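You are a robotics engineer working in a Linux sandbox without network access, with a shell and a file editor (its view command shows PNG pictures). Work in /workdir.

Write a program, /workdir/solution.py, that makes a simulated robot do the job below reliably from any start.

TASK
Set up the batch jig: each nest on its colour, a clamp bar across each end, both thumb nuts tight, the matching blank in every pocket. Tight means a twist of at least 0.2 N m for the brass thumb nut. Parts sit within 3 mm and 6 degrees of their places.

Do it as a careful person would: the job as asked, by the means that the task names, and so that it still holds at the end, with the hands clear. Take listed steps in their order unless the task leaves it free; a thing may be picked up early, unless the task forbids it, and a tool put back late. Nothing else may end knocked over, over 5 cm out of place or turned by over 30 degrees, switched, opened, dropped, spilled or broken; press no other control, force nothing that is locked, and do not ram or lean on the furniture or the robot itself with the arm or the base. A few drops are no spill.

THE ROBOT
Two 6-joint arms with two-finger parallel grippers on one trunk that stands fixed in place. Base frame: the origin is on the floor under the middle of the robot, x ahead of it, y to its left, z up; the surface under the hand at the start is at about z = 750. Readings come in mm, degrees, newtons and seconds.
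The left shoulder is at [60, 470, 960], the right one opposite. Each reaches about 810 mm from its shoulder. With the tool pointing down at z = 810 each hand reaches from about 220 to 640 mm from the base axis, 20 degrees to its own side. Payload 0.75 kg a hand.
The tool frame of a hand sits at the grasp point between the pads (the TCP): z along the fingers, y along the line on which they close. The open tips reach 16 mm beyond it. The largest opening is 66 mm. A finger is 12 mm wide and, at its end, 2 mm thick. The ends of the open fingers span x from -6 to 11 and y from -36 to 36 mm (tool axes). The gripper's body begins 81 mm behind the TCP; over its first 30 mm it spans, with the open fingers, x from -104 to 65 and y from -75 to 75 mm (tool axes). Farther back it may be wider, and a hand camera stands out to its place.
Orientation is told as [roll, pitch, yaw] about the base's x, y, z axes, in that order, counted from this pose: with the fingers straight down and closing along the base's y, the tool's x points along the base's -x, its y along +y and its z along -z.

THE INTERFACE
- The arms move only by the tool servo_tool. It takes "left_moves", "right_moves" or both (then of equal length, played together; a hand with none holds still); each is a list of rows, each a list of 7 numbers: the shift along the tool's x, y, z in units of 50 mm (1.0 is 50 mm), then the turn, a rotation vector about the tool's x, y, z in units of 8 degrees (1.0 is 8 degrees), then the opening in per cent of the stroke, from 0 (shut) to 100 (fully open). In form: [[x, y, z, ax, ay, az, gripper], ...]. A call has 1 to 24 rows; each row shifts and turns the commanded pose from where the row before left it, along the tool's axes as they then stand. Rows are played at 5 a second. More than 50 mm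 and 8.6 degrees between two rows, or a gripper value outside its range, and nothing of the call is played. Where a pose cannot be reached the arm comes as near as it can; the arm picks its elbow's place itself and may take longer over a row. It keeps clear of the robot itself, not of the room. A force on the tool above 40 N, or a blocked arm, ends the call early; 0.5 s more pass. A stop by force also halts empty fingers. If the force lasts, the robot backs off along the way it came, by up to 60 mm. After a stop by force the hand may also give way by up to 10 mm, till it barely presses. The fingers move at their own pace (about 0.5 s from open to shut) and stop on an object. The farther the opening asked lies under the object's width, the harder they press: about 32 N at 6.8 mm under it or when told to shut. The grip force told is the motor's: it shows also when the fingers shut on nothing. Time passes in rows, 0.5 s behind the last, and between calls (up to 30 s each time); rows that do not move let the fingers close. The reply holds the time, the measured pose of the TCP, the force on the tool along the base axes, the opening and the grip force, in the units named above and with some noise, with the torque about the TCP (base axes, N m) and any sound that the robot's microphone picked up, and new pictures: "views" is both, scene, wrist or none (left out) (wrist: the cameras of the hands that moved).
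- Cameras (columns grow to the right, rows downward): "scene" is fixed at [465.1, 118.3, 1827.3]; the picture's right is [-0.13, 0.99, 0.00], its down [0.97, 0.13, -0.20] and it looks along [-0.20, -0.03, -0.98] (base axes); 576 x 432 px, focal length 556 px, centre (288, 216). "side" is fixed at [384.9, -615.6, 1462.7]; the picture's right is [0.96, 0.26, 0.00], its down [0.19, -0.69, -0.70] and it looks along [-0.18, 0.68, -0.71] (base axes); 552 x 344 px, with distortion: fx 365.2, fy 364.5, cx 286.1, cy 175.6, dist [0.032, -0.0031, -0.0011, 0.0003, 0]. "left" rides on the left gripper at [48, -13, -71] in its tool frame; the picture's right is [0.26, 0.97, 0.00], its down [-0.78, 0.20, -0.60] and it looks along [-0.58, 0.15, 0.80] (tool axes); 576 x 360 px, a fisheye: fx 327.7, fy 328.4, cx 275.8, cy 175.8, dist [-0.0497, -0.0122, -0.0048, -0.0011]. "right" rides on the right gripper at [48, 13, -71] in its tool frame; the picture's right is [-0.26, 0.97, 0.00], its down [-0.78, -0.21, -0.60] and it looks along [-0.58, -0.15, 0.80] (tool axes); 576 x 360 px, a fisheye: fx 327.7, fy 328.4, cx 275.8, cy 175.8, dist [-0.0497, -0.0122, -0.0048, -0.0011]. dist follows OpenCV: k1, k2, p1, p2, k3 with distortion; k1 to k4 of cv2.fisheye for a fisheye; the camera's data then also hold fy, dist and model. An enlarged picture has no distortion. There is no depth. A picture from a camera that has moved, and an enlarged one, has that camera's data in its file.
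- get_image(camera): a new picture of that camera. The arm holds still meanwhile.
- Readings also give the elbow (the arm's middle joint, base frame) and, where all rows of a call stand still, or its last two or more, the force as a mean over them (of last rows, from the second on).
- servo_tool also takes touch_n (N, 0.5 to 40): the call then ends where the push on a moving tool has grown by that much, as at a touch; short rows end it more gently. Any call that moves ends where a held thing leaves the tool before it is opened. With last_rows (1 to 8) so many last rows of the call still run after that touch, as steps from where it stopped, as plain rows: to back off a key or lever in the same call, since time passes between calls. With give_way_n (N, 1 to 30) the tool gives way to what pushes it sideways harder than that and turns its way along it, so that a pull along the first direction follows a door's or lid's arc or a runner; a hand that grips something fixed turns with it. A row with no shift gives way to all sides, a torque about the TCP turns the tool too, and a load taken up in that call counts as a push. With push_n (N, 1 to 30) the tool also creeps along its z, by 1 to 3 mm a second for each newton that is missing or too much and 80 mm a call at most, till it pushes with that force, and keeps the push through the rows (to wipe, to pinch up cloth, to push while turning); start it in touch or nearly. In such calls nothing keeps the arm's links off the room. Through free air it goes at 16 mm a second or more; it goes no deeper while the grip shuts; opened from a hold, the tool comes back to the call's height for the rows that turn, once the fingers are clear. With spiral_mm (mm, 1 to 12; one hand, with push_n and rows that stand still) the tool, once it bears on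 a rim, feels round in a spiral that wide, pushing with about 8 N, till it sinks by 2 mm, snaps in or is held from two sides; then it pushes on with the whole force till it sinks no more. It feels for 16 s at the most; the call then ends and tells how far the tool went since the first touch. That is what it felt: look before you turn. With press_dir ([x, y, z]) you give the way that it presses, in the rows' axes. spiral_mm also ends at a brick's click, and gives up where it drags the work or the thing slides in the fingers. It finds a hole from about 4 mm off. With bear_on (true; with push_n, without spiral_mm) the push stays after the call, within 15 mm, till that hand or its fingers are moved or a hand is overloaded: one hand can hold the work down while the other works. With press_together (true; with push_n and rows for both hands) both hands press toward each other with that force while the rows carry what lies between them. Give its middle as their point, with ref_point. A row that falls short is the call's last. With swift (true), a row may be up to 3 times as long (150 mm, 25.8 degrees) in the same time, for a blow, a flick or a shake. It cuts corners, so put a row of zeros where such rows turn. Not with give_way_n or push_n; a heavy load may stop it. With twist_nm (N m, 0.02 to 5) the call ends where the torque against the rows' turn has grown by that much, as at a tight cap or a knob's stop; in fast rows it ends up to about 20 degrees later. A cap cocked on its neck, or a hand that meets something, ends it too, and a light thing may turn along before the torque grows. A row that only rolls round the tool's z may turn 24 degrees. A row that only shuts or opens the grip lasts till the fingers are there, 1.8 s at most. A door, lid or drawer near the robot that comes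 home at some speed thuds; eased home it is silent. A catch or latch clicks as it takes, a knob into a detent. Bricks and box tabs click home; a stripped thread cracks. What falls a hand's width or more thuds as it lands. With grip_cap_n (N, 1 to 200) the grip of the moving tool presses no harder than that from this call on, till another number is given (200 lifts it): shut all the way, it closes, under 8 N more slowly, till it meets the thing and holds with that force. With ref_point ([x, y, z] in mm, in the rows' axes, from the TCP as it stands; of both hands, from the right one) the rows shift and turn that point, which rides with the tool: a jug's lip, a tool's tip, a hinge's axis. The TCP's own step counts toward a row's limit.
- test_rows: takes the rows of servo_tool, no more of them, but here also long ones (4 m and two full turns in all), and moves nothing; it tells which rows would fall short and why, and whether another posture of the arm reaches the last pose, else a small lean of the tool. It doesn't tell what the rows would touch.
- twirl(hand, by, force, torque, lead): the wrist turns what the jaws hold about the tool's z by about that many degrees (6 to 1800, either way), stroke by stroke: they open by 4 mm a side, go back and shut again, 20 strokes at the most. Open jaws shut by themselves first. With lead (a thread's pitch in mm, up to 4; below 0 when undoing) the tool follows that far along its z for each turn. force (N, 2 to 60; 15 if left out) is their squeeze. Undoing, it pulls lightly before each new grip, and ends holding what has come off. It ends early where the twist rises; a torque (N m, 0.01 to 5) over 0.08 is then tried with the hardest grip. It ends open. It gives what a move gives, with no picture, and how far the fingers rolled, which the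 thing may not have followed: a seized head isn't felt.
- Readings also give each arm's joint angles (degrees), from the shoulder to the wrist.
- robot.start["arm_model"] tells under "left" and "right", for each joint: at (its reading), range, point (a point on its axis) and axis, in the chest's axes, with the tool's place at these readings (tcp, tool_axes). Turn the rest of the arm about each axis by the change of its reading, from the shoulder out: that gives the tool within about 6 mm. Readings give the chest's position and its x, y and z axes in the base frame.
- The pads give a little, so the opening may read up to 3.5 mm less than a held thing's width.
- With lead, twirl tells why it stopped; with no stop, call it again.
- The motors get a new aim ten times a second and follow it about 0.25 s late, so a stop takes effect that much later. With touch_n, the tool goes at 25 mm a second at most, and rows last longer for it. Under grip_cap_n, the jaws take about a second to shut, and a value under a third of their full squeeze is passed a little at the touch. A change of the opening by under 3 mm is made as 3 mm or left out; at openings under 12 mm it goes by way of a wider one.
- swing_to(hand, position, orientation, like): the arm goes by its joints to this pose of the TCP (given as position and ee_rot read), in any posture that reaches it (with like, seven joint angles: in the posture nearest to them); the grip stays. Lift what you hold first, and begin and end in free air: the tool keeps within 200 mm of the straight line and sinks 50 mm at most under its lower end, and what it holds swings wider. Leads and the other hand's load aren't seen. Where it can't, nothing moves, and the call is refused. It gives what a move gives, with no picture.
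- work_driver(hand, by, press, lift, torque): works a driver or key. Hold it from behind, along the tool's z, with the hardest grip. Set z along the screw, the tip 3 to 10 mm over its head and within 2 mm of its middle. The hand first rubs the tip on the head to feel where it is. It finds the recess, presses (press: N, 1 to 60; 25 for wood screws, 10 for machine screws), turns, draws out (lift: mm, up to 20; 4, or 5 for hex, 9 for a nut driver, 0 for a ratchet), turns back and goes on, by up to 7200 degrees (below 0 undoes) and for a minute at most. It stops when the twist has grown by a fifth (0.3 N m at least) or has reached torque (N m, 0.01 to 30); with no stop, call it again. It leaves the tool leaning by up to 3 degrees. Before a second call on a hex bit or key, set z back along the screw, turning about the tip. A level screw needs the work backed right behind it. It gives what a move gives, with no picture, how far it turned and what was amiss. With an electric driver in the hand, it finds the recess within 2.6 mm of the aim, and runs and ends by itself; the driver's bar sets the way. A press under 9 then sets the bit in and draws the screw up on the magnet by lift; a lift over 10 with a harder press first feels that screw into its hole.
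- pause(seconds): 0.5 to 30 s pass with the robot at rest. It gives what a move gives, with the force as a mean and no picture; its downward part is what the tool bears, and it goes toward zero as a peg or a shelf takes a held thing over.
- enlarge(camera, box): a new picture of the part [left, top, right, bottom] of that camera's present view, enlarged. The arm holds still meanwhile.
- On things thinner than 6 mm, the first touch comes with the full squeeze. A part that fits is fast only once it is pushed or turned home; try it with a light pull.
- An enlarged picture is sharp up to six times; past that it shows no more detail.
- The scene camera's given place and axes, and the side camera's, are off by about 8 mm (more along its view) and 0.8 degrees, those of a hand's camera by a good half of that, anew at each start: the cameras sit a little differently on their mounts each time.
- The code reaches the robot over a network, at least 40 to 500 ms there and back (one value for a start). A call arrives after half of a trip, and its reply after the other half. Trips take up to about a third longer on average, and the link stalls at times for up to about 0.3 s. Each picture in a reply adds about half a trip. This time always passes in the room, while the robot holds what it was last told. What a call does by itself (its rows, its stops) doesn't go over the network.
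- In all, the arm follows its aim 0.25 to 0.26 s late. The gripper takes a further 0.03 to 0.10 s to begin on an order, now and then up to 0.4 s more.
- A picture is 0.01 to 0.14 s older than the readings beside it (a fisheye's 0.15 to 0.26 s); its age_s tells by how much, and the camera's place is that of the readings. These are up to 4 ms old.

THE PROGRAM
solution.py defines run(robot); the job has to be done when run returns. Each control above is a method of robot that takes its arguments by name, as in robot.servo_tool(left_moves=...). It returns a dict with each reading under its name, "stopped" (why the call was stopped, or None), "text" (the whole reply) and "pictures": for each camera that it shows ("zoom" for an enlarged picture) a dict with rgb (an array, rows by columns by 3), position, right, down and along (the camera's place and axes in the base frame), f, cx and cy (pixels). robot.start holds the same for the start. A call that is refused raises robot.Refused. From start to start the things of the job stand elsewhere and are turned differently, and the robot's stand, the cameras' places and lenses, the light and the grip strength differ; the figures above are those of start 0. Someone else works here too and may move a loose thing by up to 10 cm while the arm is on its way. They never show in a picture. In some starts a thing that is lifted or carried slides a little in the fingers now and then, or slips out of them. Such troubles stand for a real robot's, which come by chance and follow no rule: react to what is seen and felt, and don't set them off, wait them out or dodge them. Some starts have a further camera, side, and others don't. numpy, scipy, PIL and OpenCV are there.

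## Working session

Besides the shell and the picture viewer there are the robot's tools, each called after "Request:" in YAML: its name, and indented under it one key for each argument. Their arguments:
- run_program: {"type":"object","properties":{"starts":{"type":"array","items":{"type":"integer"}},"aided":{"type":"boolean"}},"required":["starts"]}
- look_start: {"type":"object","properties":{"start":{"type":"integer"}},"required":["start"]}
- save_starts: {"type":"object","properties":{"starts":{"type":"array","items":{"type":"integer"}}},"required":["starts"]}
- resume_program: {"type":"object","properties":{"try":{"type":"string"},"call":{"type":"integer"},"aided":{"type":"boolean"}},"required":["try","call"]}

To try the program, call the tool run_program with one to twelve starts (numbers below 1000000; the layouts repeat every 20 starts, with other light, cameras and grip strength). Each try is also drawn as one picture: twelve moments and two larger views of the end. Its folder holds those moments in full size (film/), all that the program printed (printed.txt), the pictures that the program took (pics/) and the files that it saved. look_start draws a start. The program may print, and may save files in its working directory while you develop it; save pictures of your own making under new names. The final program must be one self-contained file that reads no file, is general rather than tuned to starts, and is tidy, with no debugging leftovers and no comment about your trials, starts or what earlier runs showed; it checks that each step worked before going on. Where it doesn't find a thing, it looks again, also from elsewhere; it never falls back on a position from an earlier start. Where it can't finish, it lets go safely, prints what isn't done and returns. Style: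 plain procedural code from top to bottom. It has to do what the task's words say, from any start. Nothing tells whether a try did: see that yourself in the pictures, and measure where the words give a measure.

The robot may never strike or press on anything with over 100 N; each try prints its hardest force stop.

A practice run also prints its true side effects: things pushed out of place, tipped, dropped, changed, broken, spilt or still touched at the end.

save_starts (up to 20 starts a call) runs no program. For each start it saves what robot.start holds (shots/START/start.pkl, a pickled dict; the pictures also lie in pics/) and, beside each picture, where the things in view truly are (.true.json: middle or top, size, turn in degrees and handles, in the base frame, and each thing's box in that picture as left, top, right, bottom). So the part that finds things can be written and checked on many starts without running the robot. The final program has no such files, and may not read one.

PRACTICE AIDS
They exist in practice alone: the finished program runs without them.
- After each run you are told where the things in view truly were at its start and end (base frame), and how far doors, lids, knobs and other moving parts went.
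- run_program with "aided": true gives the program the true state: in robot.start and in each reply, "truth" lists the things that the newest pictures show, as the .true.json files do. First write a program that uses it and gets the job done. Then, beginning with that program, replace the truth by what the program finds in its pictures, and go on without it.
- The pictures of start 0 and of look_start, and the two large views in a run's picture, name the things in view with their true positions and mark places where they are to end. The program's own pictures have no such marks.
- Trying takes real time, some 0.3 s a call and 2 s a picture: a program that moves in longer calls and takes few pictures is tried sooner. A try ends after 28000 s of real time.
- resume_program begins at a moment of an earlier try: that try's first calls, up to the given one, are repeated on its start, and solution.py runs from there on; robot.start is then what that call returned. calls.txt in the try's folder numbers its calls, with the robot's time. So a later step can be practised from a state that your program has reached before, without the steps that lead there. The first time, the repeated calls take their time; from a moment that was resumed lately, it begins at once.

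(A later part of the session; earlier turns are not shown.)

```bash
cd /workdir && cat src/c_vision.py src/d_arms.py
```

```text
# ---------------------------------------------------------------- pictures

SWELL = 0.4    # pixels


def make_view(picture, pose=None):
    """A picture with its lens and its camera's pose; clear marks the pixels that may be used."""
    if pose is None:
        pose = frame(np.array([picture['right'], picture['down'], picture['along']]).T,
                     picture['position'])
    rgb = cv2.GaussianBlur(np.asarray(picture['rgb'], np.float32), (0, 0), 0.6)
    return Record(rgb=rgb, pose=pose, clear=np.pad(np.ones(np.array(rgb.shape[:2]) - 6, np.uint8), 3),
                  centre=np.array([picture['cx'], picture['cy']]) - 0.5,
                  focal=np.array([picture['f'], picture.get('fy', picture['f'])]),
                  fisheye=picture['dist'] if picture.get('model') == 'fisheye' else None)


def project(view, points):
    local = apply(inv(view.pose), points)
    if view.fisheye is None:
        scale = 1 / np.maximum(local[..., 2], 1e-3)
    else:
        radius = np.hypot(local[..., 0], local[..., 1]) + 1e-9
        angle = np.minimum(np.arctan2(radius, local[..., 2]), 1.2)
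        scale = angle * np.polyval([*view.fisheye[3::-1], 1], angle ** 2) / radius
    return local[..., :2] * scale[..., None] * view.focal + view.centre


def in_sight(view, pixels):
    columns, rows = np.moveaxis(np.clip(pixels.round(), 0, np.array(view.clear.shape[::-1]) - 1).astype(int), -1, 0)
    return view.clear[rows, columns] > 0


def blank_out(view, model):
    """The view without the pixels that show these near things, whose edges would mislead."""
    clear = view.clear.copy()
    for part in model:
        outline = cv2.convexHull(project(view, outline_points([part])).round().astype(np.int32))
        cv2.fillConvexPoly(clear, outline, 0)
        cv2.polylines(clear, [outline], True, 0, 5)
    return Record(**dict(vars(view), clear=clear))


def keep_only(view, marked):
    """The view with just the patches of marked pixels and their rims."""
    patches = cv2.dilate(cv2.erode(np.uint8(marked), np.ones((5, 5), np.uint8)), np.ones((15, 15), np.uint8))
    return Record(**dict(vars(view), clear=view.clear & patches))


def sample(view, pixels):
    return cv2.remap(view.rgb, pixels.astype(np.float32), None, cv2.INTER_LINEAR,
                     borderMode=cv2.BORDER_REPLICATE)


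def hidden(view, points, screens):
    """Which points have one of the (pose, solid) screens between them and the camera."""
    covered = np.zeros(len(points), bool)
    for pose, body in screens:
        local, eye = apply(inv(pose), points), apply(inv(pose), view.pose[:3, 3])
        start = local @ body.planes[:, :3].T + body.planes[:, 3]
        end = body.planes[:, :3] @ eye + body.planes[:, 3]
        crossing = start / (start - end + 1e-9)
        enter = np.where(start > end, crossing, 0).max(1)
        leave = np.where(start < end, crossing, 1).min(1)
        covered |= np.maximum(enter, 0) < np.minimum(leave, 1)
    return covered


def visible_edges(view, model, screens):
    """The edges of the model that the camera can see: points, directions, the way out of the
    body where they are its outline, and weights."""
    found = []
    for k, (pose, body) in enumerate(model):
        sight = apply(inv(pose), view.pose[:3, 3]) - body.edges[:, :3]
        face1, face2 = body.edges[:, 6:9], body.edges[:, 9:12]
        front1, front2 = ((sight * face).sum(1) / norm(sight, axis=1) for face in (face1, face2))
        crease = (np.minimum(front1, front2) > 0.15) & ((face1 * face2).sum(1) < 0.8)
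        outward = (face1 + face2) * (front1 * front2 < 0)[:, None]
        rows = np.c_[apply(pose, body.edges[:, :3]), body.edges[:, 3:6] @ pose[:3, :3].T,
                     outward @ pose[:3, :3].T, np.where(crease, 0.5, 1)]
        rows = rows[crease | ((front1 > 0) != (front2 > 0))]
        rows = rows[in_sight(view, project(view, rows[:, :3]))]
        found.append(rows[~hidden(view, rows[:, :3], model[:k] + model[k + 1:] + screens)])
    return np.hsplit(np.vstack(found), [3, 6, 9])


def edge_peaks(view, pixels, along, across, reach):
    """Places and strengths of the colour steps on a line across each edge point."""
    steps = np.arange(-reach - 1, reach + 1.01, 0.5)
    lines = pixels[:, None] + steps[:, None] * across[:, None]
    colours = sum(sample(view, lines + k * along[:, None]) for k in (-1.2, 0, 1.2)) / 3
    slope = norm(colours[:, 2:] - colours[:, :-2], axis=2)
    before, here, after = slope[:, :-2], slope[:, 1:-1], slope[:, 2:]
    places = steps[2:-2] + 0.25 * (before - after) / np.minimum(before - 2 * here + after, -1e-6)
    peak = (here > before) & (here >= after) & in_sight(view, lines[:, 2:-2])
    return np.where(peak, places, 0), peak * here ** 2 / (here ** 2 + 50)


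def fit(view, model, pose, play, screens=(), blur=4.0):
    """Move the model, a list of (pose, solid) that rides with pose, onto the picture's edges.

    play: how far each of the six coordinates may be off, in the axes of pose; blur: how many
    pixels the edges may be off at first. A seventh coordinate lets the outline swell or shrink
    a little, as light and shadow make it. Gives the new pose, the share of the edges that was
    found, and the spread that is left."""
    prior, now = np.diag(1 / np.square([*play, SWELL])), pose
    for width in np.geomspace(blur, 0.7, 2 + int(np.log2(blur) * 1.5)):
        moved = now @ inv(pose)
        points, ways, outward, trust = visible_edges(view, [(moved @ p, b) for p, b in model], list(screens))
        if len(points) < 12:
            return Record(pose=pose, share=0.0, count=0, spread=np.diag(np.square(play)))
        pixels = project(view, points)
        along = project(view, points + 0.05 * ways) - pixels
        along /= norm(along, axis=1)[:, None] + 1e-12
        across = along[:, ::-1] * [1, -1]
        places, strength = edge_peaks(view, pixels, along, across, np.ceil(2.5 * width))
        local = apply(inv(now), points)
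        nudged = [apply(now @ from_six(0.01 * e), local) for e in np.eye(6)] + [points + 0.01 * outward]
        slopes = np.stack([((project(view, p) - pixels) * across).sum(1) / 0.01 for p in nudged], 1)
        slopes[:, 6] = np.sign(slopes[:, 6].round(3))
        step, gone = np.zeros(7), np.r_[to_six(inv(pose) @ now), 0]
        for _ in range(4):
            near = strength * np.exp(-0.5 * ((places - (slopes @ step)[:, None]) / width) ** 2)
            total = near.sum(1) + 1e-9
            weight = trust[:, 0] * total / (total + 0.15)
            weight *= min(1, 40 / weight.sum()) / (0.5 * width) ** 2
            spread = inv(slopes.T @ (slopes * weight[:, None]) + prior)
            step = spread @ (slopes.T @ (weight * (near * places).sum(1) / total) - prior @ gone)
        now = now @ from_six(step[:6])
    match = (strength * np.exp(-0.5 * (places - (slopes @ step)[:, None]) ** 2)).max(1)
    return Record(pose=now, share=np.average(match, weights=trust[:, 0]), count=len(match), spread=spread[:6, :6])


def edge_field(rgb):
    """How clear an edge each pixel lies on, times the cosine and sine of twice its direction."""
    gx, gy = (cv2.Sobel(rgb, -1, *order, scale=1 / 8) for order in ((1, 0), (0, 1)))
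    strength = (gx * gx + gy * gy).sum(2) + 40
    return np.dstack([f.sum(2) / strength for f in (gy * gy - gx * gx, -2 * gx * gy)])


def plan_grid(xs, ys, z):
    return np.dstack([*np.meshgrid(xs, ys), np.full((len(ys), len(xs)), z)])


def plan_field(view, grid):
    """The edge field of the picture as it falls on a level grid of points."""
    pixels = project(view, grid)
    return edge_field(cv2.GaussianBlur(sample(view, pixels), (0, 0), 0.7)) * in_sight(view, pixels)[..., None]


def edge_match(field, points, ways, rim):
    """How well edges agree with the field at each place; points count cells from that place."""
    cells = np.clip(np.round(points[:, 1::-1]).astype(int), -rim, rim) + rim
    doubled = 2 * np.arctan2(ways[:, 1], ways[:, 0])
    pattern = np.zeros((2 * rim + 1, 2 * rim + 1, 2), np.float32)
    np.add.at(pattern, tuple(cells.T), np.c_[np.cos(doubled), np.sin(doubled)])
    return cv2.matchTemplate(field, pattern, cv2.TM_CCORR)


def sweep(view, name, z, low, high, headings, grain, count, rest=np.eye(4)):
    """The likeliest poses of a thing that rests at height z with its middle between low and
    high, by the edge directions in a plan view at the height of its top."""
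    points, ways, face1, face2 = (part @ rest[:3, :3].T for part in np.hsplit(KINDS[name].solids[0].edges, 4))
    ups, sharp = np.c_[face1[:, 2], face2[:, 2]], (face1 * face2).sum(1) < 0.9
    shown = (ups.max(1) > 0.05) & (sharp | (ups.min(1) < 0.05))
    points, ways = points[shown] + rest[:3, 3], ways[shown]
    rim = int(norm(points[:, :2], axis=1).max() / grain) + 3
    xs, ys = (np.arange(a - rim * grain, b + rim * grain, grain) for a, b in zip(low, high))
    field = plan_field(view, plan_grid(xs, ys, z + points[:, 2].mean()))
    scores = [edge_match(field, apply(turn('z', a), points) / grain, apply(turn('z', a), ways), rim) for a in headings]
    best, angles = np.max(scores, 0), np.asarray(headings)[np.argmax(scores, 0)]
    peaks = np.argwhere(best == cv2.dilate(best, np.ones((9, 9), np.uint8)))
    peaks = peaks[np.argsort(-best[tuple(peaks.T)])[:count]]
    return [shift(xs[j + rim], ys[i + rim], z) @ turn('z', angles[i, j]) @ rest for i, j in peaks]


# Each colour is one or more boxes of (hue, saturation, value), from low to high.
COLOURS = {
    'red': [((-20, 0.22, 0.2), (9, 1, 1))],
    'green': [((115, 0.22, 0.15), (178, 1, 1))],
    'blue': [((200, 0.38, 0.2), (245, 1, 1))],
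    'black': [((120, 0, 0), (290, 0.55, 0.5)), ((-60, 0, 0), (300, 0.2, 0.5))],
    'brass': [((37, 0.2, 0.25), (80, 1, 1))],
    'copper': [((14, 0.2, 0.25), (40, 1, 1))],
    'steel': [((130, 0, 0.3), (250, 0.4, 1)), ((-60, 0, 0.3), (300, 0.15, 1))],
}


def has_colour(rgb, colour):
    """Which pixels show this colour; glare counts as nearly right."""
    hsv = cv2.cvtColor(rgb / 255, cv2.COLOR_RGB2HSV)
    hsv[..., 0] = (hsv[..., 0] + 60) % 360 - 60
    right = np.any([((hsv >= a) & (hsv <= b)).all(2) for a, b in COLOURS[colour]], 0)
    return np.maximum(right, 0.8 * (rgb[..., :2] > 240).all(2))


def slant_sweep(view, name, rest, spot, reach):
    """The likeliest poses, with their scores, of a small thing that lies fallen over within reach
    of the spot. Its outline depends on the line of sight, and is cast along that."""
    eye, z, rim = view.pose[:3, 3], spot[2] + middle(name, rest)[2], 36
    grid = plan_grid(*(c + np.arange(-reach - rim, reach + rim + 1) for c in spot[:2]), z)
    tint = has_colour(sample(view, project(view, grid)), KINDS[name].paint[0][0])
    tint = cv2.blur(tint, (13, 13))[rim:-rim, rim:-rim]
    if tint.max() < 0.15:
        return []
    field, whole, found = plan_field(view, grid), Record(**dict(vars(view), clear=np.ones_like(view.clear))), []
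    for angle in range(0, 360 if tilt(rest) < 135 else 1, 12):
        pose = shift(*spot) @ turn('z', angle) @ rest
        points, ways, _, _ = visible_edges(whole, bodies(name, pose), [])
        a, b = cast(eye, points, z), cast(eye, points + 0.1 * ways, z)
        scores = edge_match(field, a - spot, b - a, rim) / len(a) * (0.4 + 0.6 * tint)
        i, j = np.unravel_index(scores.argmax(), scores.shape)
        found.append(Record(score=scores[i, j], pose=shift(j - reach, i - reach) @ pose))
    return sorted(found, key=lambda f: -f.score)[:3]


def colour_match(view, name, pose, screens=()):
    """The share of a thing's top that has the right colour; a quarter of the top has to be in view."""
    votes, count = [], 0
    if tilt(pose) > 45 and name not in LONG:
        pose = shift(*middle(name, pose)) @ shift(z=-KINDS[name].height / 2)
    for colour, spots in KINDS[name].paint:
        points = apply(pose, spots)
        seen = in_sight(view, project(view, points)) & ~hidden(view, points, screens)
        votes += list(has_colour(sample(view, project(view, points[None])), colour)[0, seen])
        count += len(points)
    return (sum(votes) + 0.5) / (max(len(votes), count / 4) + 1)


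def judge(view, name, pose, play, screens=(), blur=3.0):
    """Fit one thing, with play in the table's axes, and score it by its edges and its colour; its
    evidence also counts how much of it shows. A nut that stands on its head gets a bonus, as the
    edges of its foot hardly show."""
    anchor = shift(*pose[:3, 3])
    result = fit(view, bodies(name, pose), anchor, play, screens, blur)
    result.name, result.pose, result.seat = name, result.pose @ inv(anchor) @ pose, None
    tint = 0.4 + 0.6 * colour_match(view, name, result.pose, screens)
    result.score = result.share * tint * (1.15 if name == 'nut' and tilt(pose) > 135 else 1)
    result.evidence = result.count * (result.share - 0.3) * tint
    return result


def slide_along(view, seen, play, screens=()):
    """A long part also matches a hole or two off its place; take the place with the most evidence."""
    others = [judge(view, seen.name, seen.pose @ shift(k * LONG[seen.name]), play, screens)
              for k in (-2, -1, 1, 2) if seen.name in LONG and seen.score > 0.3]
    return max((f for f in others if f.evidence > 1.1 * seen.evidence), key=lambda f: f.evidence, default=seen)


def jiggle(view, seen, screens, dice, count):
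    """Try other ways for a long part to lie: nearer or farther, rolled, pitched, a hole further on."""
    eye = view.pose[:3, 3]
    for _ in range(count):
        centre = middle(seen.name, seen.pose)
        up, aside, roll, pitch = dice.normal(0, [8, 4, 20, 6]) * (dice.random(4) < 0.5)
        pose = (shift(*(cast(eye, centre, centre[2] + up) - centre)) @ seen.pose
                @ shift(LONG[seen.name] * dice.choice([-1, 0, 0, 0, 0, 1]), aside, 5) @ turn('y', pitch))
        roll += 180 * ((eye - centre) @ (pose @ turn('x', roll))[:3, 2] < 0)
        other = judge(view, seen.name, pose @ turn('x', roll) @ shift(z=-5), [5] * 6, screens)
        seen = max(seen, other, key=lambda f: f.evidence)
    return seen


def encloses(thing, point, margin=0.0):
    """Whether the point lies in the box round a thing, widened by margin."""
    shape = KINDS[thing.name]
    half = np.r_[shape.solids[0].corners[:, :2].max(0), shape.height / 2]
    return bool((abs(apply(inv(thing.pose), point) - [0, 0, half[2]]) < half + margin + [0, 0, 3]).all())


def sightings(view, name, low, high, count, taken=(), z=TABLE, play=(5, 5, 0.5, 0.2, 0.2, 5), screens=()):
    """Places between low and high where the picture may show such a thing upright, best first."""
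    long = KINDS[name].symmetry >= 180
    headings = np.arange(0, 180 if long else KINDS[name].symmetry or 1, 2.5 if long else 10)
    poses = sweep(view, name, z, low, high, headings, 2 if long else 1, 4 * count)
    poses = [p for p in poses if not any(encloses(t, middle(name, p)) for t in taken)][:count]
    if name == 'jig':
        poses += [p @ turn('z', 180) for p in poses]
    found = [slide_along(view, judge(view, name, p, play, screens), play, screens) for p in poses]
    return sorted(found, key=lambda f: -f.score)


def choose(found, wanted, least):
    """The best sightings that do not overlap, as many of each name as are wanted."""
    chosen = []
    for f in sorted(found, key=lambda f: -f.score):
        room = wanted.count(f.name) > [c.name for c in chosen].count(f.name)
        if room and f.score > least and not any(
                encloses(a, middle(b.name, b.pose), 5) for c in chosen for a, b in ((c, f), (f, c))):
            chosen.append(f)
    return chosen


# ---------------------------------------------------------------- arms

UPPER_ARM, CRANK = np.hypot(300, 59.55), np.degrees(np.arctan2(59.55, 300))
FOREARM, HAND = 300.0, 199.6
LOWEST = np.array([-160, -95, 16, -170, -102, -172])
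HIGHEST = np.array([160, 68.5, 168, 170, 122, 172])
DOWN = np.diag([-1.0, 1, -1, 1])
# A joint hangs off its aim by about SAG and stops short of it by about BAND; SLACK takes it
# well back through that play.
SAG = np.array([0, -1.15, -0.55, 0, 0, 0])
BAND = np.array([0.25, 0.7, 0.42, 0.13, 0.1, 0.3])
SLACK = np.array([1.0, 2.2, 1.5, 1.0, 1.0, 1.3])


def shoulder(side):
    return np.array([60.0, -470 * side, 960])


def forward(side, q):
    return (shift(*shoulder(side)) @ turn('z', side * q[0]) @ turn('y', q[1] + CRANK)
            @ shift(z=UPPER_ARM) @ turn('y', q[2] - CRANK - 90) @ shift(x=FOREARM)
            @ turn('x', side * q[3]) @ turn('y', q[4]) @ turn('x', side * q[5])
            @ shift(x=HAND) @ turn('y', 90))


def inverse(side, pose):
    """The two postures, one for each bend of the wrist, that give this pose of the tool."""
    x, y, z = pose[:3, 3] - HAND * pose[:3, 2] - shoulder(side)
    cosine = (x * x + y * y + z * z - UPPER_ARM ** 2 - FOREARM ** 2) / (2 * UPPER_ARM * FOREARM)
    if abs(cosine) > 1:
        return []
    bend = np.arccos(cosine)
    lift = np.arctan2(np.hypot(x, y), z) - np.arctan2(FOREARM * np.sin(bend), UPPER_ARM + FOREARM * cosine)
    swivel, lift, bend = np.degrees([np.arctan2(y, x), lift, bend])
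    w = (turn('z', swivel) @ turn('y', lift + bend - 90)).T @ pose @ turn('y', -90)
    return [np.r_[side * swivel, lift - CRANK, bend + CRANK, np.degrees([
        side * np.arctan2(s * w[1, 0], -s * w[2, 0]), s * np.arccos(np.clip(w[0, 0], -1, 1)),
        side * np.arctan2(s * w[0, 1], s * w[0, 2])])] for s in (1, -1)]


def make_arm(robot, name, side):
    mount = shift(48, 12.8 * side, -70.8) @ turn('z', 90 + 14.83 * side) @ turn('x', -36.62)
    arm = Record(robot=robot, name=name, side=side, drawn_mount=mount, mount=mount,
                 offsets=np.zeros(6), base=np.zeros(3), calibrated=False, sag=SAG,
                 held=None, hold=None, taken=None, origin=None)
    note(arm, robot.start)
    arm.aim = arm.joints
    return arm


def note(arm, reply):
    """Take over the arm's readings; the pose is read more finely than the joints."""
    axes = Rotation.from_euler('xyz', reply[arm.name + '_ee_rot'], degrees=True).as_matrix()
    rough = np.delete(reply[arm.name + '_joint angles'], 2)
    fine = inverse(arm.side, frame(axes, reply[arm.name + '_position']) @ DOWN)
    arm.joints = next((q for q in fine if abs(q - rough).max() < 3), rough)
    arm.gap = reply[arm.name + '_finger_gap']
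    arm.moment = np.array(reply[arm.name + '_moment'])


def tool_pose(arm, q=None):
    """Where the tool truly is at these readings of the joints, or at the present ones."""
    return shift(*arm.base) @ forward(arm.side, (arm.joints if q is None else q) + arm.offsets)


def postures(arm, pose):
    found = [q - arm.offsets for q in inverse(arm.side, shift(*-arm.base) @ pose)]
    return [q for q in found if (q > LOWEST).all() and (q < HIGHEST).all()]


def posture(arm, pose, like=None):
    """The joint readings for this pose that are nearest to the given or the present ones."""
    like = arm.joints if like is None else like
    found = [q for q in postures(arm, pose) if abs(q - like).max() < 100]
    if not found:
        raise Trouble('the %s arm cannot get there' % arm.name)
    return min(found, key=lambda q: abs(q - like).max())


def command(arm, control, **arguments):
    try:
        reply = control(**arguments)
    except arm.robot.Refused as reason:
        raise Trouble('a move was refused: %s' % reason)
    note(arm, reply)
    if reply['stopped']:
        arm.aim = arm.joints
    return reply


def swing(arm, target):
    """Move by the joints; a long way that is refused is gone in halves."""
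    pose = forward(arm.side, target)
    angles = Rotation.from_matrix((pose @ DOWN)[:3, :3]).as_euler('xyz', degrees=True)
    try:
        reply = command(arm, arm.robot.swing_to, hand=arm.name, position=pose[:3, 3].tolist(),
                        orientation=angles.tolist(), like=np.insert(target, 2, 0).tolist())
    except Trouble:
        if abs(target - arm.joints).max() < 40:
            raise
        swing(arm, (target + arm.joints + arm.sag) / 2)
        return swing(arm, target)
    if reply['stopped']:
        raise Trouble('the %s arm was %s' % (arm.name, reply['stopped']))
    arm.aim = target


def play_rows(arm, rows, **options):
    """Gives the reason for which the rows were stopped, if they were."""
    return command(arm, arm.robot.servo_tool, views='none', **options, **{arm.name + '_moves': rows})['stopped']


def glide(arm, way):
    """Go through a list of postures, one row for each, with the fingers shut."""
    poses = [forward(arm.side, q) for q in [arm.aim] + [q + arm.sag for q in way]]
    rows = [[*(to_six(inv(a) @ b) / np.repeat([50, 8], 3)).tolist(), 0.0] for a, b in zip(poses, poses[1:])]
    for k in range(0, len(rows), 24):
        if stopped := play_rows(arm, rows[k:k + 24]):
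            raise Trouble('the %s arm was %s' % (arm.name, stopped))
    arm.aim = way[-1] + arm.sag


def set_gap(arm, gap):
    play_rows(arm, [[0.0] * 6 + [float(min(1.5 * gap + 0.7, 100)) if gap else 0.0]])


def approach(arm, pose, tolerance=1.0, tries=3):
    """Come down to the pose with every joint moving the way it does in a descent, and lead
    each by what it stopped short, so that friction leaves the tool where it should be."""
    want = posture(arm, pose)
    above = posture(arm, shift(z=10) @ pose, want)
    way = np.where(abs(want - above) > 0.1, np.sign(want - above), np.sign(want - arm.joints))
    for _ in range(tries):
        arm.lead = arm.sag + way * BAND
        if ((want - arm.joints) * way < -0.1).any() or tool_pose(arm)[2, 3] < pose[2, 3] + 10:
            swing(arm, above + arm.lead - way * SLACK)
        swing(arm, want + arm.lead)
        miss = to_six(inv(pose) @ tool_pose(arm))
        arm.sag = np.clip(arm.sag + (want - arm.joints) * (0.35 if norm(miss[:3]) < 1.2 else 0.8), SAG - 1, SAG + 1)
        if norm(miss[:3]) < tolerance and norm(miss[3:]) < tolerance:
            break
    if norm(miss[:3]) > 6:
        raise Trouble('something is in the way of the %s hand' % arm.name)


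def lower(arm, pose):
    """Go on down after an approach; gives how far above the pose the tool stays."""
    swing(arm, posture(arm, pose) + arm.lead)
    return tool_pose(arm)[2, 3] - pose[2, 3]


def rise(arm, height):
    """Go straight up: the aims are first taken across the joints' play."""
    here, target = arm.joints, raised(arm, arm.joints, height)
    way = np.where(abs(target - here) > 0.01 * height, np.sign(target - here), 0)
    swing(arm, here + 0.15 * (target - here) + arm.sag + way * BAND)
    swing(arm, target + arm.sag + way * BAND)


def raised(arm, q, height):
    """The posture that much higher, drawn in a little where the arm is too short for it."""
    pose = shift(z=height) @ tool_pose(arm, q)
    inward = (shoulder(arm.side) - pose[:3, 3]) * [1, 1, 0]
    for share in (0, 0.01, 0.02, 0.04, 0.08, 0.15):
        for other in postures(arm, shift(*share * inward) @ pose):
            if abs(other - q).max() < 70:
                return other
    return q - [0, height / 8, 0, 0, 0, 0]


def hand_view(arm):
    command(arm, arm.robot.pause, seconds=0.5)
    picture = arm.robot.get_image(camera=arm.name)['pictures'][arm.name]
    return make_view(picture, tool_pose(arm) @ arm.mount)


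# ---------------------------------------------------------------- keeping clear

MAP_CORNER, MAP_CELLS, MAP_CELL = np.array([0.0, -900]), (450, 900), 2.0
STAND_EDGE, STAND_TOP = 173.0, 839.0      # the plate that carries the arms


def far_side(thing):
    return outline_points(bodies(thing.name, thing.pose))[:, 0].max()


def far_edge(world):
    """Behind the jig and the row of its parts stand things that are not the job's."""
    return far_side(world.jig) + world.overhang


def height_map(world, margin, without=()):
    """How high the things on the table reach, each widened by margin. Whatever may stand behind the
    job's things and well to their sides is counted as walls; in doubt they yield to a part left out."""
    heights = np.full(MAP_CELLS, TABLE, np.float32)
    edge = max([far_edge(world)] + [far_side(part) for part in without if part and world.doubt > 0.5])
    for behind, height in ((22, 25), (32, 45), (220, 300)):
        heights[int((edge + behind + 10 * world.doubt - MAP_CORNER[0]) / MAP_CELL):] = TABLE + height
    ys = MAP_CORNER[1] + MAP_CELL * np.arange(MAP_CELLS[1])
    heights[:, (ys < world.bounds[0][1] - 200) | (ys > world.bounds[1][1] + 200)] = TABLE + 200
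    heights[:int((STAND_EDGE + max(arm.base[0] for arm in world.arms) - MAP_CORNER[0]) / MAP_CELL)] = STAND_TOP
    tops = [apply(pose, body.corners) for thing in [world.jig] + world.parts
            if not any(thing is other for other in without)
            for pose, body in bodies(thing.name, thing.pose)]
    for corners in sorted(tops, key=lambda c: c[:, 2].max()):
        cells = np.round((corners[:, :2] - MAP_CORNER) / MAP_CELL).astype(np.int32)
        cv2.fillConvexPoly(heights, cv2.convexHull(cells[:, ::-1].copy()), float(corners[:, 2].max()))
    size = 2 * int(margin / MAP_CELL) + 1
    return cv2.dilate(heights, cv2.getStructuringElement(cv2.MORPH_ELLIPSE, (size, size)))


def headroom(heights, points):
    """How far the points could sink before they touch; below zero where they do."""
    cells = np.round((points[:, :2] - MAP_CORNER) / MAP_CELL).astype(int)
    return (points[:, 2] - heights[tuple(np.clip(cells, 0, np.array(MAP_CELLS) - 1).T)]).min()


def off_stand(arm, q, points):
    """How far the robot, which goes by its readings, takes the hand to be from its stand."""
    x, _, z = apply(forward(arm.side, q), points).T
    return np.maximum(x - STAND_EDGE, z - STAND_TOP).min()


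def level_way(arm, first, last):
    """Postures, a small step apart, that take a part straight and level from one posture to
    the other; none if the arm cannot follow that line."""
    start, end = tool_pose(arm, first), tool_pose(arm, last)
    for spin in heading(end @ inv(start)) + np.array([0, 360, -360]):
        shares = np.linspace(0, 1, 2 + int(max(norm((end - start)[:3, 3]) / 24, abs(spin) / 7)))
        way = [first]
        for share in shares[1:]:
            pose = frame((turn('z', share * spin) @ start)[:3, :3], (start + share * (end - start))[:3, 3])
            way += [q for q in postures(arm, pose) if abs(q - way[-1]).max() < 22][:1]
        if len(way) == len(shares) and abs(way[-1] - last).max() < 30:
            return way[1:]
    return []


def travel(world, arm, target, clearance=16):
    """Go to a posture, by way of points high enough to clear everything. A part is carried
    slowly and level where that can be done, so that it lands well if it slips."""
    heights = height_map(world, 14, [arm.held])
    points = hand_points(arm.gap)
    if arm.held:
        points = np.vstack([points, outline_points(bodies(arm.held.name, arm.hold))])
    for up, over in sorted(itertools.product((0, 15, 30, 50, 90, 140, 200), repeat=2), key=sum):
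        first, last = raised(arm, arm.joints, up), raised(arm, target, over)
        way = level_way(arm, first, last) if arm.held else []
        steps = [first, *way, last] if way else np.linspace(first, last, 3 + int(abs(first - last).max() / 4))
        if all(headroom(heights, apply(tool_pose(arm, q), points)) > clearance for q in steps):
            break
    if up:
        rise(arm, up)
    if len(way) > 2:
        glide(arm, way)
    for q in [last, target] if over else [target]:
        swing(arm, q + arm.sag)


def park(world, arm):
    """Out of the fixed camera's view and the other arm's way."""
    pose = shift(180, -540 * arm.side, 1060) @ turn('z', -30 * arm.side) @ DOWN
    target = inverse(arm.side, pose)[0]
    if abs(target - arm.joints).max() > 6:
        if world.bounds:
            travel(world, arm, target, 45)
        else:
            swing(arm, target)


def park_arms(world, but=None):
    for arm in world.arms:
        if arm is not but:
            park(world, arm)
```

```bash
cd /workdir && cat src/e_calibrate.py src/f_survey.py
```

```text
# ---------------------------------------------------------------- calibration

def viewpoint(arm, spot, yaw, lean, height):
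    """The pose of the tool from which its camera, that high over the spot, sees it just
    beyond the finger tips."""
    pose = turn('z', yaw) @ turn('y', -lean) @ DOWN
    camera = pose @ arm.drawn_mount
    sight = camera[:3, :3] @ [0, -0.25, 1]
    return shift(*(spot + sight * height / sight[2] - camera[:3, 3])) @ pose


def viewing_postures(world, arm, spot, count, heights=(190, 250)):
    """Postures that show the spot, as unlike each other as they can be."""
    ground, points, found = height_map(world, 40), hand_points(66), []
    for yaw, lean, height in itertools.product(range(0, 360, 20), range(-30, 36, 13), heights):
        pose = viewpoint(arm, spot, yaw, lean, height)
        if headroom(ground, apply(pose, points)) > 55:
            found += [(abs(lean) + height / 10, q) for q in postures(arm, pose)
                      if q[1] > -25 and 28 < q[2] < 140 and abs(q[3]) < 70 and q[4] > 15
                      and world.dice.random() >= min(world.doubt, 0.5)]
    found = [q for _, q in sorted(found, key=lambda entry: entry[0])]
    chosen = found[:1]
    while len(chosen) < min(count, len(found)):
        chosen.append(max(found, key=lambda q: min(norm((q - c) * [3, 1, 1, 1, 1, 0.5]) for c in chosen)))
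    return sorted(chosen, key=lambda q: q[5])


def fit_mount(arm, views):
    """Where the camera sits, from the open fingers: their edges alone are in all the pictures."""
    view = Record(**dict(vars(views[0]), rgb=np.mean([v.rgb for v in views], 0), pose=arm.drawn_mount))
    model = fingers(np.eye(4), 66)
    points, ways = np.hsplit(np.array([np.r_[p, w] for p, w, _, _ in zip(
        *visible_edges(view, model[::2], model[1::2])) if p[2] > -28]), 2)
    along = project(view, points + 0.05 * ways) - project(view, points)
    doubled = 2 * np.arctan2(along[:, 1], along[:, 0])
    field = cv2.GaussianBlur(np.mean([edge_field(v.rgb) for v in views], 0), (0, 0), 2)
    shifts = np.mgrid[-14:15, -14:15, -22:23:2].reshape(3, -1).T @ arm.drawn_mount[:3, :3].T
    edges = sample(Record(rgb=field), project(view, shifts[:, None] + points))
    pose = shift(*shifts[np.argmax((edges * np.c_[np.cos(doubled), np.sin(doubled)]).sum((1, 2)))])
    for blur in (3, 2):
        model = fingers(pose, 66)
        seen = fit(view, model[::2], pose, (2, 2, 2, 0.2, 0.2, 0.2), model[1::2], blur)
        pose = seen.pose
    if seen.share < 0.45:
        raise Trouble('the %s camera does not show its fingers' % arm.name)
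    arm.mount = inv(pose) @ arm.drawn_mount


def adjust_arm(arm, jig, sights):
    """Find the joints' offsets and the base's place that explain (joints, jig as seen, spread)."""
    floor = np.diag([0.5, 0.5, 0.5, 0.15, 0.15, 0.15]) ** 2
    scales = [np.linalg.cholesky(inv(spread + floor)).T for _, _, spread in sights]

    def misses(x):
        arm.offsets, arm.base = x[:6], x[6:]
        found = [scale @ to_six(inv(jig) @ tool_pose(arm, q) @ arm.mount @ seen)
                 for (q, seen, _), scale in zip(sights, scales)]
        return np.concatenate(found + [x / [1.2, 1.2, 1.5, 3, 3, 3, 15, 15, 4]])

    best = least_squares(misses, np.r_[arm.offsets, arm.base], loss='soft_l1', f_scale=1.5)
    return norm(misses(best.x)[:-9].reshape(-1, 6), axis=1)


def past_hand(arm, view):
    """A hand picture without the fingers and what they hold."""
    tool = view.pose @ inv(arm.mount)
    return blank_out(view, fingers(tool, arm.gap) + (bodies(arm.held.name, tool @ arm.hold) if arm.held else []))


def assembly(world, without=None):
    """The jig with all that is seated on it."""
    return [body for thing in [world.jig] + [p for p in world.parts if p.seat and p is not without]
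            for body in bodies(thing.name, thing.pose)]


def find_jig(world, view, reach):
    """The jig in a hand picture; reach: how far it may be off."""
    pose = world.jig.pose
    starts, play, blur = [level(pose, TABLE)], (3, 3, 2, 0.6, 0.6, 1.5), 6
    if reach > 5:
        starts = sweep(view, 'jig', TABLE, pose[:2, 3] - reach, pose[:2, 3] + reach,
                       heading(pose) + np.arange(-12, 13, 2), 3, 4)
        play, blur = (15, 15, 12, 4, 4, 4), 12
    found = [fit(view, [(s @ inv(pose) @ p, b) for p, b in assembly(world)], s, play, blur=blur) for s in starts]
    return max(found, key=lambda f: f.share * colour_match(view, 'jig', f.pose))


def calibrate(world, arm):
    """Look at the jig from several postures and learn how the readings differ from the truth."""
    park_arms(world, but=arm)
    set_gap(arm, 70)
    shots = []
    for q in viewing_postures(world, arm, world.jig.pose[:3, 3], 8):
        travel(world, arm, q, 45)
        shots.append((arm.joints, hand_view(arm)))
    learn_arm(world, arm, shots)


def learn_arm(world, arm, shots):
    arm.offsets, arm.base = np.zeros(6), np.zeros(3)
    fit_mount(arm, [view for _, view in shots])
    for reach in (50, 12, 0):
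        sights = []
        for q, view in shots:
            view.pose = tool_pose(arm, q) @ arm.mount
            seen = find_jig(world, past_hand(arm, view), reach)
            if seen.share > 0.55 and seen.count > 150:
                sights.append((q, inv(view.pose) @ seen.pose, seen.spread))
        misses = adjust_arm(arm, world.jig.pose, sights) if sights else np.zeros(0)
    if (misses < 6).sum() < max(3, len(shots) / 2):
        raise Trouble('the %s hand camera does not find the jig' % arm.name)
    arm.calibrated = True


# ---------------------------------------------------------------- finding the things

SURE = 0.62     # the score from which a sighting needs no second look


def make_seats():
    """Every place on the jig, in the order of the job; entry: how high its way in begins."""
    seats = [(0 if y else 1, colour + ' nest', shift(0, y, PLATE), STUD - PLATE - 3 * bool(y))
             for colour, y in ROWS.items()]
    for x in (-PIN, PIN):
        seats += [(2, 'bar', shift(x, 0, PLATE + 10) @ turn('z', 90), STUD - PLATE - 10),
                  (3, 'nut', shift(x, 0, PLATE + 20), STUD - PLATE - 20)]
    seats += [(4, name, shift(x, ROWS[colour], PLATE), 10) for name, colour in BLANKS.items() for x in POCKETS]
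    return [Record(stage=stage, name=name, pose=pose, entry=entry, part=None, done=False)
            for stage, name, pose, entry in sorted(seats, key=lambda seat: seat[0])]


def scene_view(robot):
    """The fixed camera's picture, with the table pieced together from enlargements."""
    whole = robot.get_image(camera='scene')['pictures']['scene']
    size = np.array(whole['rgb'].shape[1::-1])
    table = layer(np.array(list(itertools.product(range(170, 700, 10), range(-650, 651, 10)))), TABLE)
    pixels = project(make_view(whole), table)
    low, high, tile = np.maximum(pixels.min(0), 0), np.minimum(pixels.max(0), size), size / 3
    rgb = cv2.resize(whole['rgb'], None, fx=3, fy=3, interpolation=cv2.INTER_CUBIC)
    for corner in itertools.product(*(np.linspace(a, b - t, int(np.ceil((b - a) / t)))
                                      for a, b, t in zip(low, high, tile))):
        if ((pixels > corner) & (pixels < corner + tile)).all(1).sum() > 20:
            box = np.r_[corner, corner + tile].tolist()
            zoom = robot.enlarge(camera='scene', box=box)['pictures']['zoom']
            k = 3 * whole['f'] / zoom['f']
            offset = [3 * whole[c] - 0.5 - k * (zoom[c] - 0.5) for c in ('cx', 'cy')]
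            cv2.warpAffine(zoom['rgb'], np.c_[k * np.eye(2), offset], rgb.shape[1::-1], rgb,
                           borderMode=cv2.BORDER_TRANSPARENT)
    return make_view(dict(whole, rgb=rgb, fy=3 * whole['f'], **{c: 3 * whole[c] for c in ('f', 'cx', 'cy')}))


def move_jig(world, pose):
    for thing in [p for p in world.parts if p.seat]:
        thing.pose = pose @ inv(world.jig.pose) @ thing.pose
    world.jig.pose = pose


def survey_jig(world, view):
    """Find the jig; its size in the picture also tells how high the camera truly is."""
    if any(part.seat for part in world.parts):
        old = world.jig.pose
        starts = sweep(view, 'jig', TABLE, old[:2, 3] - 120, old[:2, 3] + 120,
                       heading(old) + np.arange(-45, 46, 2.5), 2, 8)
        best = max((fit(view, [(s @ inv(old) @ p, b) for p, b in assembly(world)], s, (5, 5, 0.5, 0.2, 0.2, 3))
                    for s in [level(old, TABLE)] + starts), key=lambda f: f.share)
        move_jig(world, level(best.pose, TABLE))
    else:
        best = sightings(view, 'jig', (200, -400), (700, 400), 4)[0]
        if best.score < 0.4:
            raise Trouble('the jig is not in sight')
        world.jig = Record(name='jig', pose=level(best.pose, TABLE))
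    sized = fit(view, assembly(world), world.jig.pose, (5, 5, 15, 0.2, 0.2, 1))
    view.pose[:3, 3] += (world.jig.pose - sized.pose)[:3, 3]


def table_sightings(world, view, wanted, low, high, count=40):
    """Sightings of parts that stand on the table; the long ones are found first."""
    long = [name for name in wanted if name in LONG]
    found = [f for name in sorted(set(long)) for f in sightings(view, name, low, high, 5, [world.jig])
             if not any(encloses(world.jig, point, -4) for point in outline_points(bodies(name, f.pose))[::4])]
    taken = [world.jig] + choose(found, long, 0.5)
    return found + [f for name in sorted(set(wanted) - set(long))
                    for f in sightings(view, name, low, high, count, taken)]


def seat_sighting(view, seat, pose, screens):
    """A part in or over its seat, which is at this pose; lie is its pose in the seat's frame."""
    play = (1, 1, 1.5, 1, 1, 1.5)
    best = max((judge(view, seat.name, pose @ shift(z=z), play, screens) for z in np.linspace(0, seat.entry, 3)),
               key=lambda f: f.score)
    best = slide_along(view, best, play, screens)
    best.lie = inv(pose) @ best.pose
    high, askew = {'nut': (12, 5.5), 'seal': (9, 9)}.get(seat.name, (6.5 if seat.name in BLANKS else 3, 5.5))
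    if -5 < best.lie[2, 3] < high and norm(best.lie[:2, 3]) < 2.7 and tilt(best.lie) < askew:
        best.seat = seat
    return best


def explained(world, view, name, pose):
    """Whether the line of sight through this pose meets a known part of the same colour."""
    foot = cast(view.pose[:3, 3], middle(name, pose), TABLE)
    return hidden(view, foot[None], [body for part in world.parts for body in bodies(part.name, part.pose)
                                     if KINDS[part.name].paint[0][0] == KINDS[name].paint[0][0]])[0]


def come_to_rest(view, seen, props, screens):
    """Put a sighting flat on the table, unless it is propped up by the things of this height map."""
    def overlaps(pose, share):
        points = share * outline_points(bodies(seen.name, pose)) + (1 - share) * middle(seen.name, pose)
        return headroom(props, layer(points[:, :2], TABLE + 1)) < 0

    flat = judge(view, seen.name, settled(seen.name, seen.pose, view.pose[:3, 3]), (3, 3, 0.7, 0.2, 0.2, 5), screens)
    if seen.name in LONG:
        return seen if seen.score > flat.score + 0.15 or overlaps(flat.pose, 0.85) else flat
    raised = outline_points(bodies(seen.name, seen.pose))[:, 2].min() > TABLE - 4
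    return seen if raised and overlaps(seen.pose, 1) and seen.score > flat.score + 0.05 else flat


def long_strays(world, view, name, low, high):
    """The likeliest sighting, if any, of a nest or a bar that may have fallen."""
    screens, exact, wide = assembly(world), height_map(world, 0), height_map(world, 10)
    tinted = keep_only(view, has_colour(view.rgb, KINDS[name].paint[0][0]) > 0.5)
    found = [slide_along(view, judge(view, name, pose, [5] * 6, screens), [5] * 6, screens)
             for rest in KINDS[name].rests for z in (TABLE + 4, TABLE + 24)
             for pose in sweep(tinted, name, z, low, high, np.arange(0, 180, 2.5), 2, 10, rest)]
    for keep, count in ((8, 12), (3, 40), (1, 20)):
        found = [f for f in found if f.score > 0.6 * f.share and not explained(world, view, name, f.pose)
                 and headroom(exact, middle(name, f.pose)[None]) > -25
                 and headroom(wide, outline_points(bodies(name, f.pose))) < 15]
        found = [jiggle(view, f, screens, world.dice, count) for f in sorted(found, key=lambda f: -f.evidence)[:keep]]
    return [come_to_rest(view, f, exact, screens) for f in found]


def small_strays(world, view, name, low, high):
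    """Sightings of a nut or a blank that may have fallen."""
    screens, taken, levels = assembly(world), [world.jig] + world.parts, TABLE + np.array([0, 14, 26, 38])
    exact, wide = height_map(world, 0), height_map(world, 20)
    found = [f for z in levels for f in sightings(view, name, low, high, 3, taken, z, [5] * 6, screens)]
    spots = np.array(list(itertools.product(*(np.arange(a + 22, b + 22, 45) for a, b in zip(low, high)), levels)))
    fallen = [f for spot in spots if headroom(wide, spot[None]) < 8
              for rest in KINDS[name].rests[1:] for f in slant_sweep(view, name, rest, spot, 23)
              if headroom(exact, middle(name, f.pose)[None]) > 0 and not explained(world, view, name, f.pose)]
    found += [judge(view, name, f.pose, [5] * 6, screens) for f in sorted(fallen, key=lambda f: -f.score)[:20]]
    found = [come_to_rest(view, f, exact, screens) for f in found if f.score > 0.3]
    core = 0.75 * KINDS[name].solids[0].corners + 0.25 * middle(name, np.eye(4))
    return [f for f in found for points in [apply(f.pose, core)]
            if headroom(exact, points) > -8 and headroom(wide, points) < 18
            and (points[:, 0].mean() < far_edge(world) or points[:, 2].min() < TABLE + 11)]


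def stray_sightings(world, view, name, low, high):
    """Sightings of a part that may lie any way up, on the table, on the jig or in a seat."""
    found = [f for f in (long_strays if name in LONG else small_strays)(world, view, name, low, high)
             if not explained(world, view, name, f.pose)]
    for seat in world.seats:
        pose = world.jig.pose @ seat.pose
        if seat.name == name and not seat.part and (low < pose[:2, 3]).all() and (pose[:2, 3] < high).all():
            found.append(seat_sighting(view, seat, pose, assembly(world)))
            found[-1].score += 0.03
    return found


def look_closer(world, spot, missing):
    """What a hand's camera sees round a spot on the table. It sees better than the fixed one."""
    for arm in sorted(world.arms, key=lambda arm: norm(shoulder(arm.side) - spot)):
        for q in viewing_postures(world, arm, spot, 1):
            park_arms(world, but=arm)
            if not arm.held:
                set_gap(arm, 70)
            travel(world, arm, q, 45)
            view = past_hand(arm, hand_view(arm))
            low, high = spot[:2] - 90, np.minimum(spot[:2] + 90, [far_edge(world) + 25, np.inf])
            found = table_sightings(world, view, missing, low, high, 10)
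            for name in sorted(set(missing) & world.handled):
                found += stray_sightings(world, view, name, low, high)
            for f in found:
                shown = in_sight(view, project(view, outline_points(bodies(f.name, f.pose)))).mean()
                f.score += 0.1 if shown > 0.75 or f.name in LONG else -0.2
            return found
    return []


def take_seat(world, part, seat):
    part.pose = world.jig.pose @ seat.pose @ shift(z=seat.entry if seat.name == 'nut' else 0)
    part.seat, seat.part, seat.done = seat, part, seat.name not in ('nut', 'seal')
    part.astray, world.doubt = False, 0


def is_astray(pose):
    return tilt(pose) > 7 or pose[2, 3] > TABLE + 7


def list_parts(world, known, chosen):
    """Make the chosen sightings the loose parts, and stretch the job's bounds round them."""
    world.parts = list(known)
    for f in chosen:
        astray = is_astray(f.pose)
        world.parts.append(Record(name=f.name, pose=f.pose if astray else level(f.pose, TABLE),
                                  seat=None, astray=astray))
    if not world.handled:
        sure = [world.jig] + [f for f in chosen if f.score > SURE]
        corners = outline_points([body for thing in sure for body in bodies(thing.name, thing.pose)])
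        world.bounds = corners[:, :2].min(0) + 3, corners[:, :2].max(0) - 3
        world.overhang = max(min(sorted(map(far_side, sure))[-3:]) - far_side(world.jig) - 8, 0)


def lacking(wanted, found):
    sure = [f.name for f in choose(found, wanted, SURE)]
    return [name for name in wanted if wanted.count(name) > sure.count(name)]


def spots_to_search(world, traces, doubtful):
    """Where a part was last, where one may have been seen, and then all of the job's ground."""
    (_, right), (_, left) = world.bounds
    grid = [np.array([far_edge(world) - back, y, TABLE])
            for y in np.arange(right - 30, left + 90, 120) for back in (50, 175)]
    start = (traces + [world.jig.pose[:3, 3]])[0]
    return [s for s in traces + doubtful + sorted(grid, key=lambda s: norm(s - start))
            if right - 160 < s[1] < left + 160]


def survey(world):
    """Find the jig and the loose parts anew; look for the doubtful ones from close by."""
    park_arms(world)
    view = scene_view(world.robot)
    survey_jig(world, view)
    wanted, held = [seat.name for seat in world.seats if not seat.part], [a.held for a in world.arms if a.held]
    for part in held:
        wanted.remove(part.name)
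        part.pose = shift(z=TABLE)
    known = [part for part in world.parts if part.seat] + held
    before = [part for part in world.parts if not any(part is other for other in known)]
    low, high = np.array([170, -650]), np.array([far_edge(world) + 25, 650])
    found = table_sightings(world, view, wanted, low, high)
    world.first_view = world.first_view or view
    for name in sorted(world.handled & set(LONG) & set(lacking(wanted, found))):
        list_parts(world, known, choose(found, wanted, SURE))
        changed = keep_only(view, norm(view.rgb - world.first_view.rgb, axis=2) > 22)
        found += stray_sightings(world, changed, name, low, high)
    for f in found:
        if any(apart(f.pose, pose) < 25 for pose in world.misled):
            f.score = min(f.score, SURE)
    list_parts(world, known, choose(found, wanted, 0.3))
    for arm in world.arms:
        if not arm.calibrated:
            calibrate(world, arm)
    looked = []
    while missing := lacking(wanted, found):
        sure = choose(found, wanted, SURE)
        traces = [np.r_[p.pose[:2, 3], TABLE] for p in before if p.name in missing
                  and not any(f.name == p.name and apart(f.pose, p.pose) < 15 for f in sure)]
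        doubtful = [f.pose[:3, 3] for f in choose(found, wanted, 0.3)
                    if f.score <= SURE and (f.name in LONG or tilt(f.pose) < 7)]
        spot = next((s for s in spots_to_search(world, traces, doubtful)
                     if all(norm((s - t)[:2]) > 45 for t in looked)), None)
        if spot is None:
            break
        looked.append(spot)
        list_parts(world, known, sure)
        found = [f for f in found if f.score > SURE or norm((f.pose[:3, 3] - spot)[:2]) > 45]
        found += look_closer(world, spot, missing)
    chosen = choose(found, wanted, 0.52)
    list_parts(world, known, chosen)
    for f, part in zip(chosen, world.parts[len(known):]):
        if f.seat:
            take_seat(world, part, f.seat)
```

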